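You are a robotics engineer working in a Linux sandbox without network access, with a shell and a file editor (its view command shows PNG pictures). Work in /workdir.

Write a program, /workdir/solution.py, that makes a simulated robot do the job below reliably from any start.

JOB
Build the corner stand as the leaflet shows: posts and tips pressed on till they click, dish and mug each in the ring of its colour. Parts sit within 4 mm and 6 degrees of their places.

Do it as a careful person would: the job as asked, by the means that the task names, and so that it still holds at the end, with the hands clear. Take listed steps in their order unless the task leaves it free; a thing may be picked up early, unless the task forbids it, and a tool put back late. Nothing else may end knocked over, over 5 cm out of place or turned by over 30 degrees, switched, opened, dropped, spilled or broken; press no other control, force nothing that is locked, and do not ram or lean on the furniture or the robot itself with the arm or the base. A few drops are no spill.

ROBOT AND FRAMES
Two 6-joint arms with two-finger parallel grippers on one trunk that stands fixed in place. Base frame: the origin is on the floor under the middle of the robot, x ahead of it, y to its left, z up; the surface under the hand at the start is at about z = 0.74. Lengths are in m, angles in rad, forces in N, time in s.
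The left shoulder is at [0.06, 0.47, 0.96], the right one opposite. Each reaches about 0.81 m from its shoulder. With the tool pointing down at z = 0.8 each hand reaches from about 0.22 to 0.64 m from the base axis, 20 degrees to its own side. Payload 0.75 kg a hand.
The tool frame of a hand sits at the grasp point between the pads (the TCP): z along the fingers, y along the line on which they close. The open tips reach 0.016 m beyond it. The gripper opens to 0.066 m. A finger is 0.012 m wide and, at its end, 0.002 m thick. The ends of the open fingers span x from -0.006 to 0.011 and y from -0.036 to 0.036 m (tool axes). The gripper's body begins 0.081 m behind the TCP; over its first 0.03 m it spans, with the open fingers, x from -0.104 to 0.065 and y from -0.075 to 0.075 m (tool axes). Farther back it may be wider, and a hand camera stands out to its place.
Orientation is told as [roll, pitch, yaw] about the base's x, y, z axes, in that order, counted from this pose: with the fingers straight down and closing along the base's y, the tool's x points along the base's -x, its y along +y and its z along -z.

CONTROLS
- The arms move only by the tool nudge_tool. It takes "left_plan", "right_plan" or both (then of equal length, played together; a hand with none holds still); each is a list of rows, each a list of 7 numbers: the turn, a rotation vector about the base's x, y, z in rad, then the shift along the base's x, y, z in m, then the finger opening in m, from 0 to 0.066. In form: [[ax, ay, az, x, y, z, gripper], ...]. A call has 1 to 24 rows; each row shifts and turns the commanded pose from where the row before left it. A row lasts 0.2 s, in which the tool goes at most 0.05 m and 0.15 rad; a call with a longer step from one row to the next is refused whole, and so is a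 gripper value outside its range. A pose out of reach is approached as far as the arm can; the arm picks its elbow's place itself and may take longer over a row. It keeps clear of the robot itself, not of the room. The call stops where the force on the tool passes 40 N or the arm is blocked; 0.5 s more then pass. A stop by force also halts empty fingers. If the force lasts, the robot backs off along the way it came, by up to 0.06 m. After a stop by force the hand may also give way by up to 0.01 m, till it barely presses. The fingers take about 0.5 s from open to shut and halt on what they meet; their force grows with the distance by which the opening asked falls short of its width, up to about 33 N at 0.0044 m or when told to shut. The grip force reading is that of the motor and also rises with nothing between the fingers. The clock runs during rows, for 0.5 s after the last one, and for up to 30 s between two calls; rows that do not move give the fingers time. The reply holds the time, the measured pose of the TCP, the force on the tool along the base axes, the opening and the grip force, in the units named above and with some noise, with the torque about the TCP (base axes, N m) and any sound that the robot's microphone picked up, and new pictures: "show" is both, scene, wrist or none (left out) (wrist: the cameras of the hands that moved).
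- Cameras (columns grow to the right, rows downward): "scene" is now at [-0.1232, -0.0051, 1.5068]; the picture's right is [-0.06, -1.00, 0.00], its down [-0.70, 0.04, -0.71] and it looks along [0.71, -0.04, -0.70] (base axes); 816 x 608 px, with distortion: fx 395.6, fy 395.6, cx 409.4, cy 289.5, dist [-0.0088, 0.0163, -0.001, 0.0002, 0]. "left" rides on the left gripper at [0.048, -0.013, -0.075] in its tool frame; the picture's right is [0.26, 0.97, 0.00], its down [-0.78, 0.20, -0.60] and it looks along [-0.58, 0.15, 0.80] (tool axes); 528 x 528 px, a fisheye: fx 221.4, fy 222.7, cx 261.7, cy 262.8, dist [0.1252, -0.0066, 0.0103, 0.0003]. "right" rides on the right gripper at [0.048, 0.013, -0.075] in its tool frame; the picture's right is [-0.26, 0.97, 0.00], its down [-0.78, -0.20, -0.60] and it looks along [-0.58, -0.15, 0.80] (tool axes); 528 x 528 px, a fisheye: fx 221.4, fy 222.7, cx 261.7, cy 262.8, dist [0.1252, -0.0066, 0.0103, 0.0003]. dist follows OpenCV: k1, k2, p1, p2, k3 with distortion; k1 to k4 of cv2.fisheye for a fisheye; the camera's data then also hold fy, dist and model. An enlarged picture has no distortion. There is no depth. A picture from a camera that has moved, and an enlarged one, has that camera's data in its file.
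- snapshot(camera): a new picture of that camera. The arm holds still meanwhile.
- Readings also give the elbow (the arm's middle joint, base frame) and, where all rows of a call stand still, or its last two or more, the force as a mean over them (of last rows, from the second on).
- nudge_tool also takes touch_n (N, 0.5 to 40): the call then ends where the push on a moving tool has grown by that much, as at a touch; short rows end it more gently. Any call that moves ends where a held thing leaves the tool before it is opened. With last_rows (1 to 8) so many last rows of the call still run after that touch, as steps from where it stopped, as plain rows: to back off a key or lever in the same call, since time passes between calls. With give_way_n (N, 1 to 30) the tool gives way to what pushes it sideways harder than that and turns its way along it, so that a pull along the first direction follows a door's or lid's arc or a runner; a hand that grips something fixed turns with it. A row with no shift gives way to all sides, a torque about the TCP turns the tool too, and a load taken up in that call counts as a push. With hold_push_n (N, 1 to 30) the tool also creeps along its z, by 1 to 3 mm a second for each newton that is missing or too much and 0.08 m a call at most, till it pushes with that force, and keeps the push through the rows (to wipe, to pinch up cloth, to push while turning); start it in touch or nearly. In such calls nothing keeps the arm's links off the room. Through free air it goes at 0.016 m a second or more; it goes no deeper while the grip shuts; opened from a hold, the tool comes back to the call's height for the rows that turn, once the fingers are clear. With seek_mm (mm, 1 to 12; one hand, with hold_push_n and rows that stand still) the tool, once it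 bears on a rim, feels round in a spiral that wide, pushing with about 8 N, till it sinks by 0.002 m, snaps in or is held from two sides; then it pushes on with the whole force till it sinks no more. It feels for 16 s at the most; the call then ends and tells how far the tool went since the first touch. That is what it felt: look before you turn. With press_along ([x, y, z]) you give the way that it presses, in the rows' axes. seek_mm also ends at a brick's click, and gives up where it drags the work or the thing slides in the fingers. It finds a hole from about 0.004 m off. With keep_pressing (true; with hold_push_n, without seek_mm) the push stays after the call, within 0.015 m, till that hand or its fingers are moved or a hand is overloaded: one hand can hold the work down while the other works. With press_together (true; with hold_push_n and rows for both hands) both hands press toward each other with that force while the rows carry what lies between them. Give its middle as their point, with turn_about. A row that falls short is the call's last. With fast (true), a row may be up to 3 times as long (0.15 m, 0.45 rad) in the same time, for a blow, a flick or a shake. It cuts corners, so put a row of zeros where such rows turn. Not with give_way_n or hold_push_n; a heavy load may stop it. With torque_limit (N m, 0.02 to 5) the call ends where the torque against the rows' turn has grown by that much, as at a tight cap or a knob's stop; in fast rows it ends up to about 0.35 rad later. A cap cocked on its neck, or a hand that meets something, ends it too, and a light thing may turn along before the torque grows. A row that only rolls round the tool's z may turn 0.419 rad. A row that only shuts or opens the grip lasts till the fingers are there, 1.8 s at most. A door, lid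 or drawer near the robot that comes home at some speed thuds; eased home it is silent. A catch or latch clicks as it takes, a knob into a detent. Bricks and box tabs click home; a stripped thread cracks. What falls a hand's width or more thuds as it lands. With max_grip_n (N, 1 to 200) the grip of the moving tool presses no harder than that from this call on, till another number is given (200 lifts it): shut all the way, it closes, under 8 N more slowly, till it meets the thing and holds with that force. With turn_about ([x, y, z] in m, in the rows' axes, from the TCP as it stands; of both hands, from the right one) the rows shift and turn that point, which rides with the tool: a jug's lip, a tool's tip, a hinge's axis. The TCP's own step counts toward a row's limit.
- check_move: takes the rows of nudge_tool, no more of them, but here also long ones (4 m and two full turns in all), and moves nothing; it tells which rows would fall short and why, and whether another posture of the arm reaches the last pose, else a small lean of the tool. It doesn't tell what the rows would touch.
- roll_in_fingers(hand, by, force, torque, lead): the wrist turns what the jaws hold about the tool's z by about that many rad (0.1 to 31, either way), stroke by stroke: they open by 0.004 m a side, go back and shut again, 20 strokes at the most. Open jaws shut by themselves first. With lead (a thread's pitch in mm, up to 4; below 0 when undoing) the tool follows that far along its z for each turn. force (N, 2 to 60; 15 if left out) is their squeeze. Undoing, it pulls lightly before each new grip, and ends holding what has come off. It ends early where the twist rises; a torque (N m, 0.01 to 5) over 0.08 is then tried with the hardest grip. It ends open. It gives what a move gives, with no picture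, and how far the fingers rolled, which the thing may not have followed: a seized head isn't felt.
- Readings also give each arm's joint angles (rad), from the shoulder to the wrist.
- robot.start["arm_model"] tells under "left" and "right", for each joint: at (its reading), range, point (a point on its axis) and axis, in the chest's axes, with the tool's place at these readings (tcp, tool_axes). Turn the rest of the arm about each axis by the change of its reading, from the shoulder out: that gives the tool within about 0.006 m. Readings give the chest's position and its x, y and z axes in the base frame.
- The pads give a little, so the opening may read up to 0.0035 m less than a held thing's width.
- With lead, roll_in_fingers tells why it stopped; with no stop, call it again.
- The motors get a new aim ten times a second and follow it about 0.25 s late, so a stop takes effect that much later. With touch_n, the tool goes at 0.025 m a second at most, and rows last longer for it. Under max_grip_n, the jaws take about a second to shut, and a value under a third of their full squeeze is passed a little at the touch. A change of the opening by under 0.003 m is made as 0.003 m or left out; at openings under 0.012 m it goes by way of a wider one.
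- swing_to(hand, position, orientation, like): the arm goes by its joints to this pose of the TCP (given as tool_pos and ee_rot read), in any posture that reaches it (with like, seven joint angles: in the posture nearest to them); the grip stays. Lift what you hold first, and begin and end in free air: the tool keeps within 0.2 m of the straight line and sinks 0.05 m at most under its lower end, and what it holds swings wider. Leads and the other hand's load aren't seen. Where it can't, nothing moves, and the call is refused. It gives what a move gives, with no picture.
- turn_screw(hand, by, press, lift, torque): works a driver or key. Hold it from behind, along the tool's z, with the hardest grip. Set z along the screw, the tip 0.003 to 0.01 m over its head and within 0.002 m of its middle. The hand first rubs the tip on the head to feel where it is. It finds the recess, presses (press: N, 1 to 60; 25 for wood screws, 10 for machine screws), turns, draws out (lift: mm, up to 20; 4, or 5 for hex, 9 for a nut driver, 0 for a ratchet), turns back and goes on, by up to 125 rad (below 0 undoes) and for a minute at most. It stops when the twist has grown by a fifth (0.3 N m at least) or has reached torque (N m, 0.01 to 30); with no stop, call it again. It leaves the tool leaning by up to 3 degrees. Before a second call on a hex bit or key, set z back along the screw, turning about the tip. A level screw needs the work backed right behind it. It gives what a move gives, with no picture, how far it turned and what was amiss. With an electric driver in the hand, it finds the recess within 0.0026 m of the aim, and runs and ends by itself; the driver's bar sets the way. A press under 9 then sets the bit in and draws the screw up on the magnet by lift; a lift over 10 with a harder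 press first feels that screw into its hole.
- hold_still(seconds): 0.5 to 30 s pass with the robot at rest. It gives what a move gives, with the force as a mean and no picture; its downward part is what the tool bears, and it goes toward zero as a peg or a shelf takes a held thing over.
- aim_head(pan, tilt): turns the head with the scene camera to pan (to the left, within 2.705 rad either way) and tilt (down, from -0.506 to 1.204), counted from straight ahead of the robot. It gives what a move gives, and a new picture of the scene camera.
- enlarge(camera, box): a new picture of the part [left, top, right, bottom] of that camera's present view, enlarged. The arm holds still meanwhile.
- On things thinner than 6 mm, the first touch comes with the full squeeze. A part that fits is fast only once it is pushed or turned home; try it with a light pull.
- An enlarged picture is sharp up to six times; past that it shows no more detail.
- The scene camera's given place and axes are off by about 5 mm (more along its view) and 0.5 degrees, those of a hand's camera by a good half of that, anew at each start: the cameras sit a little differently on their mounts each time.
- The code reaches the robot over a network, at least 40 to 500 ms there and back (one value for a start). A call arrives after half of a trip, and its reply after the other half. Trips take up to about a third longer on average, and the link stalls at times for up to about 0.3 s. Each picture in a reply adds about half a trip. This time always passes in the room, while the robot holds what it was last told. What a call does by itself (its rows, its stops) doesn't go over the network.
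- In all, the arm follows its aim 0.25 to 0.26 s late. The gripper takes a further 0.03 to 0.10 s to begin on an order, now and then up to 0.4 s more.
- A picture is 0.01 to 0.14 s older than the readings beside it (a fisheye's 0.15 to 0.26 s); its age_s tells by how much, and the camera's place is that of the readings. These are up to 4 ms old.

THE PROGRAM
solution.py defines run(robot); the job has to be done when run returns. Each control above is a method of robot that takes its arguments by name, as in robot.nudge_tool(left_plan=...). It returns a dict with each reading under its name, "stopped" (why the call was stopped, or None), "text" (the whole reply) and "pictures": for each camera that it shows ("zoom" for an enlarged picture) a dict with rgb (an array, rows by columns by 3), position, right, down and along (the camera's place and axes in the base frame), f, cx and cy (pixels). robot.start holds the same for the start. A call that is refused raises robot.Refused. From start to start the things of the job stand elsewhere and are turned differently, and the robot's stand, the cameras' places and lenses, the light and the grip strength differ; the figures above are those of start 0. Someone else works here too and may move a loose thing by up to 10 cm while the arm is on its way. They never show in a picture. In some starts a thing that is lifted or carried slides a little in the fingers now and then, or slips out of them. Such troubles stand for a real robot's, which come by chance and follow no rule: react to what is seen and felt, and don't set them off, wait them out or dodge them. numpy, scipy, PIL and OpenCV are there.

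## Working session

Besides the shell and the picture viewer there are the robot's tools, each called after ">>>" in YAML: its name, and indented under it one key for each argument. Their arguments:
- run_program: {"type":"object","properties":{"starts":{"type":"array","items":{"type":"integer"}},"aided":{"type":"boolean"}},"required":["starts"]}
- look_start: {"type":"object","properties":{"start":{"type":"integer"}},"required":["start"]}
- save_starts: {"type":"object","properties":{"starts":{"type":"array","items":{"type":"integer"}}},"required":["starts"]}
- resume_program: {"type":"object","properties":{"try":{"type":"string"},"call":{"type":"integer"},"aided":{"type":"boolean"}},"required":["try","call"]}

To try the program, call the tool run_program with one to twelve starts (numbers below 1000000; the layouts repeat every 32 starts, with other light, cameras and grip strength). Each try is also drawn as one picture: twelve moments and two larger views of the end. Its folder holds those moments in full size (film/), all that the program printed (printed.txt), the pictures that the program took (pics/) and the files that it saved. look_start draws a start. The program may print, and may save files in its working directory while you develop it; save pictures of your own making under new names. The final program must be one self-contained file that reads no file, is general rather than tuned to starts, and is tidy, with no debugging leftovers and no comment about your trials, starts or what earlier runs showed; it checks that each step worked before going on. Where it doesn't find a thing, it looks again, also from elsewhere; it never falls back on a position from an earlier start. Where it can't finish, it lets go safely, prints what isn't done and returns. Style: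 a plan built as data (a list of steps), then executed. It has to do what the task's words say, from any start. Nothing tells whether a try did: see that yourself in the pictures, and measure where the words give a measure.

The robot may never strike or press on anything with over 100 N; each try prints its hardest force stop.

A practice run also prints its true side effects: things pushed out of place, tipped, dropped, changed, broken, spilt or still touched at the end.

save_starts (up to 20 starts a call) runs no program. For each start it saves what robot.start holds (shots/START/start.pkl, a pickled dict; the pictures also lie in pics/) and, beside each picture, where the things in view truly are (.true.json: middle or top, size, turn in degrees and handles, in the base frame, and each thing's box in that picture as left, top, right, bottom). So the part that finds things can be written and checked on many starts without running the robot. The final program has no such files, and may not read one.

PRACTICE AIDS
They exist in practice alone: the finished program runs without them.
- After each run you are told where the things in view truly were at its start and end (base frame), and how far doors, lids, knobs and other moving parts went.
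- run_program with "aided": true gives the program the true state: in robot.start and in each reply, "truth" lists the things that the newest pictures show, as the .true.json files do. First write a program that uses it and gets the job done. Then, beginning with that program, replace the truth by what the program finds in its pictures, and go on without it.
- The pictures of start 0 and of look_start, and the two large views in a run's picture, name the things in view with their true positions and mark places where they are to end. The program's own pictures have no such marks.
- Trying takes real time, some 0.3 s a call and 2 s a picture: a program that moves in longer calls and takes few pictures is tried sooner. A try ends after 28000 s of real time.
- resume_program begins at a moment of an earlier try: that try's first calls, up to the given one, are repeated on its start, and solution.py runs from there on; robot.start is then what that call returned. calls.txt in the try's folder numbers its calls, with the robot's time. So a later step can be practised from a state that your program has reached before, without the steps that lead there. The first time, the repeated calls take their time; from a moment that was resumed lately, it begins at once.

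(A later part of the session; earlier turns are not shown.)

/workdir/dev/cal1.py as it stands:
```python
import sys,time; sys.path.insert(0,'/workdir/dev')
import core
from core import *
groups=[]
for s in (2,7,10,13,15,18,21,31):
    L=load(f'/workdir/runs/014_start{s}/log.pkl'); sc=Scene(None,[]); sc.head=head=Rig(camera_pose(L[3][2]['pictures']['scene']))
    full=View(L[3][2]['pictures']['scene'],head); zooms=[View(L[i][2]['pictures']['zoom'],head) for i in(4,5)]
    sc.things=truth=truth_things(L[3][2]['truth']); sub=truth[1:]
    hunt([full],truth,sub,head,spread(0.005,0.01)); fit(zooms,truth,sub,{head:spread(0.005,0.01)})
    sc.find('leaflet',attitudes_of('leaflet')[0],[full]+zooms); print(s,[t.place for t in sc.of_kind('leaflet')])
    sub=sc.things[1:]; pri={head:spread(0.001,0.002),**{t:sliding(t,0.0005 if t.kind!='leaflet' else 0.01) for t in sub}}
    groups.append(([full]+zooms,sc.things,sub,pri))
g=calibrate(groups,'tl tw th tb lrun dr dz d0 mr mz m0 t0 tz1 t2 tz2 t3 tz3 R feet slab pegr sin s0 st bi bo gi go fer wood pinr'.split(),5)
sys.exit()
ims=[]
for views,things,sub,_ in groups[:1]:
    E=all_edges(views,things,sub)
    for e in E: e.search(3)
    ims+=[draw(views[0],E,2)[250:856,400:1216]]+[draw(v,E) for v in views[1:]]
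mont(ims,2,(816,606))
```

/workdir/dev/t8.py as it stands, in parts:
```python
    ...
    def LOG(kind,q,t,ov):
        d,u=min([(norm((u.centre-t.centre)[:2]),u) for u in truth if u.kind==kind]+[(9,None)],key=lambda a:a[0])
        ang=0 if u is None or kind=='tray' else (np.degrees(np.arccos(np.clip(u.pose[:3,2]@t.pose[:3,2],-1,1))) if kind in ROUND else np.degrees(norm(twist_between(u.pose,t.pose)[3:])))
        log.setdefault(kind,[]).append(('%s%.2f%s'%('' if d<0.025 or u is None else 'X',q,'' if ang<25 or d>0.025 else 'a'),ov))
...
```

```bash
cd /workdir && wc -l src/*
(python3 dev/t10.py 1 4 5 6 7 8 9 10 11 12 13 14 15 16 > /tmp/a.txt 2>&1 & python3 dev/t10.py 17 18 19 20 21 22 23 24 25 26 27 28 29 30 > /tmp/b.txt 2>&1; wait); cat /tmp/a.txt /tmp/b.txt
```

```text
   86 src/a_geom.py
  173 src/b_solids.py
  120 src/c_shapes.py
  273 src/d_vision.py
  223 src/e_arm.py
  199 src/f_scene.py
  188 src/g_routes.py
  252 src/h_job.py
 1514 total
1 17s y0.10 R0.6/1 L0.8/3 R0.7/2 L0.1/0 R0.6/2 R0.7/1 R1.3/5 R0.8/2 L0.1/0 L0.5/1 L0.3/0 R0.9/2 R0.9/2
4 19s y0.19 L0.3/0 L0.5/1 L0.5/1 L0.0/0 L0.7/3 L0.6/1 L0.6/1 L0.8/3 L0.1/0 L0.3/0 L0.1/0 L0.6/2 R0.4/5>L0.4/0
5 23s y0.14 L0.5/0 L0.6/1 L0.6/1 L0.1/0 FAIL R0.8/2 L0.8/2 R0.9/3 L0.1/0 L0.3/1 L0.8/3 R0.6/7>L0.1/0 R1.0/3
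6 18s y0.18 L0.3/0 L0.5/1 L0.5/1 L0.1/0 FAIL L0.6/1 L0.6/1 L0.9/4 L0.1/0 L0.3/0 L0.4/0 L0.6/1 L0.9/4
7 17s y0.02 R0.3/0 R0.7/1 R0.5/1 L0.0/0 R0.5/1 R0.4/0 R0.8/1 R0.6/1 L0.2/0 R0.5/1 R0.9/2 R0.7/1 R0.7/1
8 17s y0.05 R0.4/0 R0.8/2 R0.6/1 L0.0/0 R0.5/1 R0.5/1 R0.9/2 R0.7/1 L0.1/0 L0.6/1 L0.6/1 R0.8/2 R0.7/1
9 17s y0.10 R0.6/1 L0.8/2 R0.8/2 L0.1/0 R0.8/3 R0.7/1 L1.0/5 R0.9/2 L0.1/0 L0.5/1 L0.8/3 R0.9/3 R0.9/2
10 18s y0.07 R0.5/1 L0.6/1 R0.6/1 L0.1/0 R0.3/6>L0.2/0 R0.6/1 L0.8/3 R0.7/1 L0.1/0 R0.7/1 L0.7/2 R0.8/1 R0.8/1
11 19s y0.04 R0.6/1 R0.8/3 R0.5/1 L0.0/0 R0.2/7>L0.4/0 R0.7/1 R0.9/3 R0.6/1 L0.2/0 R0.8/1 L0.9/5 R0.7/1 R0.8/1
12 18s y0.09 L0.6/1 L0.8/2 R0.7/1 L0.1/0 R0.7/2 R0.8/2 R1.2/5 R0.8/1 L0.1/0 L0.6/1 L0.6/1 R0.8/2 R0.9/2
13 19s y0.04 R0.4/0 R0.8/3 R0.7/2 L0.0/0 R0.1/6>L0.3/0 R0.4/1 R0.9/3 R0.8/2 L0.2/0 R0.6/1 R0.9/3 R0.8/2 R0.8/1
14 17s y0.05 R0.5/1 L0.8/3 R0.6/1 L0.0/0 R0.6/2 R0.6/1 R1.0/3 R0.8/1 L0.2/0 R0.7/1 L0.7/5 R0.8/1 R0.8/1
15 18s y0.01 R0.7/2 R0.9/3 R0.5/1 L0.2/2 FAIL R0.8/2 R1.0/3 R0.6/1 L0.5/1 R0.9/2 L0.5/1 R0.7/1 R0.8/1
16 21s y0.08 R0.7/1 L0.7/2 R0.8/3 L0.0/1 FAIL R0.8/1 L1.0/5 R0.9/3 L0.3/0 L0.8/1 L0.7/1 R0.8/8>L0.3/0 R1.0/3
17 25s y0.08 R0.6/1 L0.9/4 R0.9/4 L0.0/0 FAIL R0.7/1 R0.3/6>L0.5/1 R1.0/3 L0.2/0 L0.7/1 L0.8/3 R0.5/7>L0.3/0 R1.0/3
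18 19s y-0.00 R0.5/1 R0.8/3 R0.5/1 L0.3/2 R0.3/7>R0.6/1 R0.6/1 R0.9/2 R0.7/1 L0.4/1 R0.7/1 L0.8/3 R0.7/1 R0.8/1
19 18s y0.18 L0.4/0 L0.5/1 L0.5/1 L0.1/0 R0.8/9>L0.4/0 L0.6/1 L0.7/1 L0.8/3 L0.1/0 L0.4/0 L0.2/0 L0.5/1 R0.3/5>L0.4/0
20 27s y0.15 L0.6/1 L0.8/2 L0.8/2 L0.0/0 R0.6/9>L0.2/0 R1.0/3 R0.3/5>L0.4/0 R0.3/5>L0.3/0 L0.2/0 L0.5/1 L0.4/0 L0.7/2 R0.8/8>L0.5/0
21 19s y0.10 L0.6/1 L0.8/2 R0.7/1 L0.1/0 R0.2/7>L0.2/0 R0.9/2 L1.0/5 R0.8/1 L0.1/0 L0.5/1 L0.6/1 R0.8/1 R0.9/2
22 18s y0.09 L0.6/1 L0.8/2 R0.7/1 L0.1/0 R0.7/3 R0.7/1 R1.2/5 R0.8/1 L0.1/0 R0.8/1 L0.2/1 L0.6/1 R0.9/2
23 23s y0.08 R0.5/1 L0.6/1 R0.7/1 L0.1/0 R0.5/5 R0.6/1 R1.0/3 R0.8/1 L0.1/0 R0.7/1 R0.5/7>L0.2/0 R0.8/2 R0.9/3
24 19s y0.10 L0.6/1 L0.7/2 L0.7/2 L0.0/0 FAIL R0.9/2 L0.9/4 R0.9/2 L0.2/0 L0.6/1 L0.3/0 L0.6/2 R1.0/3
25 18s y0.17 L0.3/0 L0.5/1 L0.5/1 L0.1/0 L0.6/3 L0.6/1 L0.6/1 L0.8/3 L0.1/0 L0.3/0 L0.5/1 L0.5/4 R1.1/4
26 25s y0.08 R0.6/1 L0.7/2 R0.9/3 L0.0/0 R0.9/3 R0.7/1 R0.3/6>L0.5/0 R0.9/3 L0.3/0 R0.8/1 L0.5/1 R0.6/7>L0.1/0 R1.0/4
27 19s y0.12 L0.5/0 L0.6/1 L0.6/1 L0.1/0 FAIL R0.9/2 L0.8/2 R0.9/2 L0.1/0 L0.5/1 L0.5/1 R0.9/3 R1.0/3
28 18s y0.07 L0.6/1 L0.8/2 R0.6/1 L0.1/0 R0.7/1 R0.7/1 R1.0/3 R0.7/1 L0.1/0 L0.6/1 L0.6/2 R0.8/1 R0.8/1
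29 22s y0.10 L0.6/1 L0.8/2 R0.7/1 L0.1/0 R0.2/8>L0.2/0 R0.7/1 R1.0/4 R0.8/1 L0.1/0 L0.5/1 R0.1/6>L0.2/0 R0.8/2 R0.9/2
30 24s y0.15 L0.6/1 L0.7/2 L0.8/2 L0.0/0 FAIL R1.0/3 L0.9/4 R0.3/5>L0.3/0 L0.2/0 L0.5/1 R0.6/7>L0.3/0 R2.2/10>L1.0/2 R1.3/6
```

```bash
cd /workdir; ls -la . src dev; wc -l src/*.py dev/*.py
```

```text
.:
total 48
drwxr-xr-x  9 agent agent 4096 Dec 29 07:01 .
drwxr-xr-x 22 root  root  4096 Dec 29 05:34 ..
drwxr-xr-x  3 agent agent 4096 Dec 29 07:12 dev
drwxr-xr-x  3 agent agent 4096 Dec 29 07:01 old
drwxr-xr-x  2 agent agent 4096 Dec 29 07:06 pics
drwxr-xr-x 29 agent agent 4096 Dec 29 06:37 runs
drwxr-xr-x 34 agent agent 4096 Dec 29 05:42 shots
-rw-r--r--  1 agent agent 1088 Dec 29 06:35 solution.py
drwxr-xr-x  2 agent agent 4096 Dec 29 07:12 src
drwxr-xr-x  3 agent agent 4096 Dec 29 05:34 start0

dev:
total 240
drwxr-xr-x 3 agent agent   4096 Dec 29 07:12 .
drwxr-xr-x 9 agent agent   4096 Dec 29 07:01 ..
drwxr-xr-x 2 agent agent   4096 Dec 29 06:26 __pycache__
-rw-r--r-- 1 agent agent   1180 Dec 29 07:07 cal1.py
-rw-r--r-- 1 agent agent   4113 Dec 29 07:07 core.py
-rw-r--r-- 1 agent agent   6574 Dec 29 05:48 devlib.py
-rw-r--r-- 1 agent agent   3136 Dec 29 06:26 exp.py
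-rw-r--r-- 1 agent agent   2963 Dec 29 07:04 found2.pk
-rw-r--r-- 1 agent agent   2968 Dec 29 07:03 found3.pk
-rw-r--r-- 1 agent agent   2793 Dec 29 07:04 found31.pk
-rw-r--r-- 1 agent agent   3137 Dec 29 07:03 found7.pk
-rw-r--r-- 1 agent agent 118954 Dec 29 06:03 kin.pkl
-rw-r--r-- 1 agent agent    329 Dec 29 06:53 m1.py
-rw-r--r-- 1 agent agent    982 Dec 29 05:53 mont.py
-rw-r--r-- 1 agent agent   4893 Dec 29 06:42 shapes_dev.py
-rw-r--r-- 1 agent agent    336 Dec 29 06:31 show.py
-rw-r--r-- 1 agent agent    730 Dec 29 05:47 t1.py
-rw-r--r-- 1 agent agent   1730 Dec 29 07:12 t10.py
-rw-r--r-- 1 agent agent   1082 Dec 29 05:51 t2.py
-rw-r--r-- 1 agent agent    982 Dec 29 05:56 t3.py
-rw-r--r-- 1 agent agent   1179 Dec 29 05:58 t4.py
-rw-r--r-- 1 agent agent   1627 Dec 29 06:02 t5.py
-rw-r--r-- 1 agent agent   1197 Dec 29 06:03 t6.py
-rw-r--r-- 1 agent agent   3198 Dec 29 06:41 t7.py
-rw-r--r-- 1 agent agent   1212 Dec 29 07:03 t8.py
-rw-r--r-- 1 agent agent   1124 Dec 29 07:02 t9.py
-rw-r--r-- 1 agent agent    482 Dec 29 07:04 v8.py
-rw-r--r-- 1 agent agent   1009 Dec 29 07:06 v9.py

src:
total 92
drwxr-xr-x 2 agent agent  4096 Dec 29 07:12 .
drwxr-xr-x 9 agent agent  4096 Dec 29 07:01 ..
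-rw-r--r-- 1 agent agent  2571 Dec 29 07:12 a_geom.py
-rw-r--r-- 1 agent agent  7603 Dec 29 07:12 b_solids.py
-rw-r--r-- 1 agent agent  6499 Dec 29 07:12 c_shapes.py
-rw-r--r-- 1 agent agent 14216 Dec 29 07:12 d_vision.py
-rw-r--r-- 1 agent agent 11993 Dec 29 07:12 e_arm.py
-rw-r--r-- 1 agent agent 10398 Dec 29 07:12 f_scene.py
-rw-r--r-- 1 agent agent 11252 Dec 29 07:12 g_routes.py
-rw-r--r-- 1 agent agent 10619 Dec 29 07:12 h_job.py
    86 src/a_geom.py
   173 src/b_solids.py
   120 src/c_shapes.py
   273 src/d_vision.py
   223 src/e_arm.py
   199 src/f_scene.py
   188 src/g_routes.py
   252 src/h_job.py
    20 dev/cal1.py
    72 dev/core.py
   129 dev/devlib.py
    47 dev/exp.py
     8 dev/m1.py
    16 dev/mont.py
    58 dev/shapes_dev.py
     6 dev/show.py
    10 dev/t1.py
    33 dev/t10.py
    22 dev/t2.py
    19 dev/t3.py
    22 dev/t4.py
    25 dev/t5.py
    16 dev/t6.py
    49 dev/t7.py
    16 dev/t8.py
    15 dev/t9.py
    11 dev/v8.py
    17 dev/v9.py
  2125 total
```

```bash
cd /workdir; cat src/a_geom.py src/b_solids.py src/c_shapes.py
```

```text
import functools
import itertools
from typing import NamedTuple

import cv2
import numpy as np
from scipy.linalg import block_diag
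from scipy.ndimage import gaussian_filter1d
from scipy.spatial import ConvexHull
from scipy.spatial.transform import Rotation


class Trouble(Exception):
    """A step did not go as planned."""


# ----------------------------------------------------------------------------
# Poses (4 x 4 matrices in the base frame)
# ----------------------------------------------------------------------------

X, Y, Z = range(3)
UP = np.array([0.0, 0.0, 1.0])
CUBE = np.array(list(itertools.product((-1, 1), repeat=3)))
inv, norm = np.linalg.inv, np.linalg.norm


def turn(vector):
    return cv2.Rodrigues(np.array(vector, float))[0]


def pose(position=(0, 0, 0), axes=np.eye(3)):
    frames = np.zeros(np.shape(position)[:-1] + (4, 4)) + np.eye(4)
    frames[..., :3, :3], frames[..., :3, 3] = axes, position
    return frames


def about(axis, angles):
    """Turns about the X, Y or Z axis."""
    frames = np.zeros(np.shape(angles) + (4, 4)) + np.eye(4)
    a, b = (axis + 1) % 3, (axis + 2) % 3
    frames[..., a, a] = frames[..., b, b] = np.cos(angles)
    frames[..., b, a], frames[..., a, b] = np.sin(angles), -np.sin(angles)
    return frames


def all_round(count):
    return about(Z, np.arange(count) * 2 * np.pi / count)


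def raised(frames, height):
    return pose(np.multiply.outer(height, UP)) @ frames


def apply(frames, points):
    points = np.asarray(points, float)
    if frames.ndim == 2:
        return points @ frames[:3, :3].T + frames[:3, 3]
    return points @ np.swapaxes(frames[:, :3, :3], 1, 2) + frames[:, None, :3, 3]


def twisted(frame, twist):
    """The frame shifted by twist[:3] and turned by twist[3:] about its origin."""
    return pose(frame[:3, 3] + twist[:3], turn(twist[3:]) @ frame[:3, :3])


def twist_between(start, goal):
    return np.r_[goal[:3, 3] - start[:3, 3], Rotation.from_matrix(goal[:3, :3] @ start[:3, :3].T).as_rotvec()]


def unit(vectors):
    vectors = np.asarray(vectors, float)
    return vectors / np.maximum(norm(vectors, axis=-1, keepdims=True), 1e-12)


def swing(a, b):
    """The shortest turn that takes direction a to direction b."""
    axis = np.cross(a, b)
    return turn(unit(axis) * np.arctan2(norm(axis), np.dot(a, b)))


def spread(shift, tilt, height=None, yaw=None):
    """The covariance of a twist."""
    return np.diag(np.array([shift, shift, shift if height is None else height,
                             tilt, tilt, tilt if yaw is None else yaw]) ** 2)




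# ----------------------------------------------------------------------------
# Solids: they cast rays, give their edges and tell how near a point is
# ----------------------------------------------------------------------------

# How each material looks: brightness, orange against blue, green.
LOOKS = {
    "table": (0.62, 0.18, 0.03), "tray": (0.52, 0.0, 0.0), "marble": (0.63, 0.02, 0.0),
    "white": (0.65, 0.01, 0.0), "bamboo": (0.57, 0.32, 0.02), "end grain": (0.6, 0.25, 0.02),
    "steel": (0.56, 0.02, 0.0), "ferrule": (0.45, 0.0, 0.0), "blue": (0.58, -0.33, -0.02), "green": (0.55, 0.02, 0.26),
    "robot": (0.42, 0.0, 0.0), "finger": (0.45, 0.04, 0.0), "paper": (0.63, 0.04, 0.01), "room": (0.60, 0.04, 0.0)}
MATERIAL = {name: number for number, name in enumerate(LOOKS)}
LOOK = np.array(list(LOOKS.values()))
WOODEN = np.isin(list(LOOKS), ("table", "bamboo", "end grain"))


class Lathe:
    """A body of revolution about an upright axis; the profile lists (radius, height, material)."""

    def __init__(self, profile, centre=(0.0, 0.0)):
        self.centre = np.array([*centre, 0.0])
        self.r, self.z = np.array([p[:2] for p in profile], float).T
        self.materials = [MATERIAL[p[2]] for p in profile[1:]]

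    def bands(self):
        return zip(self.r[:-1], self.z[:-1], self.r[1:], self.z[1:], self.materials)

    def corners(self):
        reach = self.r.max()
        return self.centre + list(itertools.product((-reach, reach), (-reach, reach),
                                                    (self.z.min(), self.z.max())))

    def cast(self, eye, rays):
        ex, ey, ez = eye - self.centre
        dx, dy, dz = rays.T
        depth, seen = np.full(len(rays), np.inf), np.zeros(len(rays), int)
        for r0, z0, r1, z1, material in self.bands():
            with np.errstate(all="ignore"):
                if z0 == z1:
                    t = (z0 - ez) / dz
                    r = np.hypot(ex + t * dx, ey + t * dy)
                    hits = [(t, (r - r0) * (r - r1) <= 0)]
                else:
                    slope = (r1 - r0) / (z1 - z0)
                    r = r0 + slope * (ez - z0)
                    a = dx * dx + dy * dy - (slope * dz) ** 2
                    b = ex * dx + ey * dy - r * slope * dz
                    root = np.sqrt(b * b - a * (ex * ex + ey * ey - r * r))
                    hits = [(t, (ez + t * dz - z0) * (ez + t * dz - z1) <= 0)
                            for t in ((-b - root) / a, (-b + root) / a)]
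                for t, within in hits:
                    nearer = within & (t > 0) & (t < depth)
                    depth[nearer], seen[nearer] = t[nearer], material
        return depth, seen

    def edges(self, eye, spacing):
        """Points and directions along the rings and along the outline as seen from eye."""
        for r, z in set(zip(self.r, self.z)):
            if r > 0:
                angle = np.linspace(0, 2 * np.pi, max(12, int(2 * np.pi * r / spacing)), False)
                out = np.stack([np.cos(angle), np.sin(angle), 0 * angle], -1)
                yield self.centre + r * out + z * UP, np.cross(UP, out)
        ex, ey, ez = eye - self.centre
        for r0, z0, r1, z1, _ in self.bands():
            if z0 == z1:
                continue
            slope = (r1 - r0) / (z1 - z0)
            cosine = (r0 + slope * (ez - z0)) / max(np.hypot(ex, ey), 1e-9)
            count = int(abs(z1 - z0) / spacing)
            if abs(cosine) < 1 and count:
                share = ((np.arange(count) + 0.5) / count)[:, None]
                for side in (-1, 1):
                    angle = np.arctan2(ey, ex) + side * np.arccos(cosine)
                    out = np.array([np.cos(angle), np.sin(angle), 0.0])
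                    a, b = r0 * out + z0 * UP, r1 * out + z1 * UP
                    yield self.centre + a + share * (b - a), np.tile(unit(b - a), (count, 1))


class Block:
    """The convex hull of some points; a hollow is a second block cut out of it from above."""

    def __init__(self, points, material, outlines=(), hollow=None):
        self.points = np.array(points, float)
        self.planes = np.unique(ConvexHull(self.points).equations.round(7), axis=0)
        self.material, self.outlines, self.hollow = MATERIAL[material], outlines, hollow

    def corners(self):
        return self.points

    def crossing(self, eye, rays):
        """Where the rays enter and leave the hull."""
        height = self.planes[:, :3] @ eye + self.planes[:, 3]
        rate = rays @ self.planes[:, :3].T
        t = -height / np.where(rate == 0, 1e-12, rate)
        return np.where(rate < 0, t, -np.inf).max(1), np.where(rate >= 0, t, np.inf).min(1)

    def cast(self, eye, rays):
        enter, leave = self.crossing(eye, rays)
        if self.hollow:
            start, end = self.hollow.crossing(eye, rays)
            enter = np.where((start <= enter) & (enter < end), end, enter)
        return np.where((0 < enter) & (enter < leave), enter, np.inf), np.full(len(rays), self.material)

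    def edges(self, eye, spacing):
        for line in self.outlines:
            for a, b in zip(line[:-1], line[1:]):
                count = max(1, round(norm(b - a) / spacing))
                share = ((np.arange(count) + 0.5) / count)[:, None]
                yield a + share * (b - a), np.tile(unit(b - a), (count, 1))


def box(x, y, z, material):
    return Block(list(itertools.product(x, y, z)), material)


def level(outline, z):
    return np.c_[outline, np.full(len(outline), z)]


class Thing:
    """A rigid body with a pose; it moves with its holder, a hand or the part that it sits on."""

    def __init__(self, kind, frame, solids=None):
        self.kind, self.pose, self.holder = kind, frame, None
        self.reshape(solids or SHAPES[kind])

    def reshape(self, solids):
        self.solids = solids
        corners = np.vstack([solid.corners() for solid in solids])
        self.middle = (corners.min(0) + corners.max(0)) / 2
        self.size = norm(corners - self.middle, axis=1).max()

    @property
    def place(self):
        return self.pose[:3, 3]

    @property
    def centre(self):
        return apply(self.pose, self.middle)

    @property
    def in_hand(self):
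        return self.holder is not None and self.holder.kind == "hand"

    def moves_with(self, body):
        return body is self or (self.holder is not None and self.holder.moves_with(body))


def cast(things, eye, rays):
    """For each ray: how far it goes, the material it meets and the index of that thing."""
    depth = np.full(len(rays), np.inf)
    material, owner = np.full(len(rays), MATERIAL["room"]), np.full(len(rays), -1)
    for index, thing in enumerate(things):
        offset = thing.centre - eye
        near = np.flatnonzero(offset @ offset - np.maximum(rays @ offset, 0) ** 2 < thing.size ** 2)
        if not len(near):
            continue
        local_eye, local_rays = apply(inv(thing.pose), eye), rays[near] @ thing.pose[:3, :3]
        for solid in thing.solids:
            t, seen = solid.cast(local_eye, local_rays)
            nearer = t < depth[near]
            which = near[nearer]
            depth[which], material[which], owner[which] = t[nearer], seen[nearer], index
    return depth, material, owner


def heights(things, spots):
    """For each spot on the table: how high the things over it reach, and the index of the topmost one."""
    eye = np.array([0.5, 0.0, 1000.0])
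    rays = unit(level(spots, TABLE_TOP) - eye)
    depth, _, owner = cast(things, eye, rays)
    return np.maximum(eye[2] + rays[:, 2] * depth, TABLE_TOP), owner


# ----------------------------------------------------------------------------
# The things of the job. A thing's origin lies in its underside: on the axis of
# a round one, and at the square corner of the base and the shelves.
# ----------------------------------------------------------------------------

TABLE_TOP = 0.74
G = dict(R=0.14, feet=0.0025, slab=0.0194, pa=0.014, pb=0.1235, pegr=0.0049, pegc=0.0016,
         fer=0.012, wood=0.085, pinr=0.004, pinc=0.001,
         sin=0.0, s0=0.009, sf=0.012, st=0.024, wall=0.003, ringh=0.006, bx=0.0637, bi=0.0301, bo=0.0334,
         gi=0.0262, go=0.0293, footr=0.01, disc=0.0146,
         t0=0.009, tz1=0.007, t2=0.01, tz2=0.0145, t3=0.0079, hole=0.0045, tz3=0.0197,
         dr=0.028, di=0.025, dz=0.0225, d0=0.002, mr=0.0238, mi=0.0212, mz=0.0735, m0=0.0015,
         tl=0.171, tw=0.095, th=0.007, tb=0.005, lrun=0.142, lw=0.21, lz=0.003, lh=0.265)
SLAB_TOP, POST_RISE, SHELF_FLOOR, STUD_FOOT = 0.020, 0.085, 0.012, 0.017
PEGS = [(G["pa"], G["pa"]), (G["pb"], G["pa"]), (G["pa"], G["pb"])]
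RING = (G["bx"], G["bx"])


def quadrant(inset=0.0):
    """The outline of the base and the shelves, moved inward by inset."""
    points = np.vstack([(0, 0), G["R"] * about(Z, np.linspace(0, np.pi / 2, 13))[:, :2, X]])
    after = unit(np.roll(points, -1, 0) - points)[:, ::-1] * [-1, 1]
    before = np.roll(after, 1, 0)
    return points + inset * (after + before) / (1 + (after * before).sum(1, keepdims=True))


def slab(material, outline, sections, hollow=None):
    """A block through an outline at several (inset, height)."""
    loops = [level(outline(inset), z)[np.r_[0:len(outline(0)), 0]] for inset, z in sections]
    return Block(np.vstack(loops), material, loops, hollow)


def turned(material, profile, centre=(0.0, 0.0)):
    return Lathe([(r, z, material) for r, z in profile], centre)


def make_shapes():
    g = type("g", (), G)
    pegs = [(g.pa, g.pa), (g.pb, g.pa), (g.pa, g.pb)]

    def shelf(colour, inner, outer, stud, top):
        floor, rim = g.sf, g.sf + g.ringh
        return [slab("white", quadrant, [(g.sin, g.s0), (g.sin, g.st)], slab("white", quadrant, [(g.wall, floor), (g.wall, 0.07)])),
                turned(colour, [(outer, floor), (outer, rim), (inner, rim), (inner, floor)], (g.bx, g.bx)),
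                *[turned("white", [(0, 0), (g.footr, 0), (g.footr, g.disc), (stud, g.disc), (stud, top), (0, top)], peg)
                  for peg in pegs]]

    def tray_outline(inset):
        corners = np.array([(1, 1), (-1, 1), (-1, -1), (1, -1)]) * (g.tl - 0.012, g.tw - 0.012)
        angles = np.add.outer(np.arange(4), (0, 0.5, 1)).ravel() * np.pi / 2
        return np.repeat(corners, 3, 0) + (0.012 - inset) * about(Z, angles)[:, :2, X]

    sheet = np.array([(g.lrun, g.lw, g.lh), (0, g.lw, g.lz), (0, -g.lw, g.lz), (g.lrun, -g.lw, g.lh)])
    return {
        "table": [box((0.15, 1.1), (-0.8, 0.9), (-0.03, 0), "table")],
        "tray": [slab("tray", tray_outline, [(0, g.tb), (0, g.th), (0.0045, 0.011)], slab("tray", tray_outline, [(0.007, 0.005), (0.007, 0.06)]))],
        "tray pin": [turned("tray", [(0.005, 0), (0.005, 0.009), (0, 0.009)])],
        "leaflet": [Block(np.vstack([sheet, sheet + (0.0002, 0, 0)]), "paper", [sheet])],
        "base": [slab("marble", quadrant, [(0, g.feet), (0, g.slab)]),
                 *[turned("steel", [(g.pegr, g.slab), (g.pegr, 0.032 - g.pegc), (g.pegr - g.pegc, 0.032), (0, 0.032)], peg)
                   for peg in pegs]],
        "soap shelf": shelf("blue", g.bi, g.bo, 0.005, 0.029),
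        "mug shelf": shelf("green", g.gi, g.go, 0.004, 0.026),
        "post": [Lathe([(0, 0, None), (0.009, 0, "ferrule"), (0.009, g.fer, "ferrule"), (0.009, g.wood, "bamboo"),
                        (g.pinr, g.wood, "bamboo"), (g.pinr, 0.094 - g.pinc, "steel"), (g.pinr - g.pinc, 0.094, "steel"),
                        (0, 0.094, "steel")])],
        "tip": [Lathe([(0, 0, None), (g.hole, 0, "ferrule"), (g.t0, 0, "end grain"), (g.t0, g.tz1, "bamboo"),
                       (g.t2, g.tz2, "bamboo"), (g.t3, g.tz3, "bamboo"), (0, 0.022, "end grain")])],
        "dish": [turned("blue", [(0, g.d0), (g.dr, g.d0), (g.dr, g.dz), (g.di, g.dz), (g.di, 0.004), (0, 0.004)])],
        "mug": [turned("green", [(0, g.m0), (g.mr, g.m0), (g.mr, g.mz), (g.mi, g.mz), (g.mi, 0.005), (0, 0.005)])]}


SHAPES = make_shapes()
STOCK = {"tray": 2, "leaflet": 1, "soap shelf": 1, "mug shelf": 1, "base": 1, "post": 6, "mug": 1, "dish": 1, "tip": 3}
ROUND = ("post", "tip", "dish", "mug")
LYING_RADIUS = {"post": 0.009, "tip": 0.0095, "mug": 0.024}


def upright(kind, count):
    """Poses of a thing that stands with its middle over the origin, turned all round."""
    return all_round(count) @ pose(-Thing(kind, pose()).middle * (1, 1, 0))


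def lying(kind, count):
    """Poses of a round thing that lies with its middle over the origin, turned all round."""
    return raised(all_round(count) @ about(Y, np.pi / 2) @ pose(-Thing(kind, pose()).middle), LYING_RADIUS[kind])


# ----------------------------------------------------------------------------
# The robot's own shape
# ----------------------------------------------------------------------------

# Sections through a finger in the tool's frame: its extent in x, its extent outward from the gap, and z.
FINGER = [((-0.0015, 0.0082), (0.0005, 0.0023), 0.0155), ((-0.0138, 0.0156), (0.0037, 0.017), -0.02),
          ((-0.029, 0.029), (0.006, 0.028), -0.05), ((-0.029, 0.029), (0.007, 0.029), -0.08)]


def finger_sections(side, gap):
    return [np.array([(x, side * (gap / 2 + y), z) for x in xs for y in ys]) for xs, ys, z in FINGER]


def fingertips(gap, material):
    return [Block(np.vstack([end, root]), material, [np.array([root[3], end[3], end[2], end[0], root[0]])])
            for end, root, *_ in (finger_sections(side, gap) for side in (-1, 1))]


def hand_solids(side, gap):
    camera = -0.013 * side
    return [*fingertips(gap, "robot"),
            *[Block(np.vstack(finger_sections(finger, gap)[1:]), "robot") for finger in (-1, 1)],
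            box((-0.02, 0.02), (-0.076, 0.076), (-0.108, -0.079), "robot"),
            box((-0.035, 0.035), (-0.038, 0.038), (-0.23, -0.09), "robot"),
            box((-0.115, -0.035), (-0.024, 0.024), (-0.147, -0.098), "robot"),
            box((0.04, 0.066), (camera - 0.012, camera + 0.012), (-0.095, -0.07), "robot")]


def limb_solids(joints):
    return [Block(np.vstack([a + 0.033 * CUBE, b + 0.033 * CUBE]), "robot") for a, b in zip(joints, joints[1:])]
```

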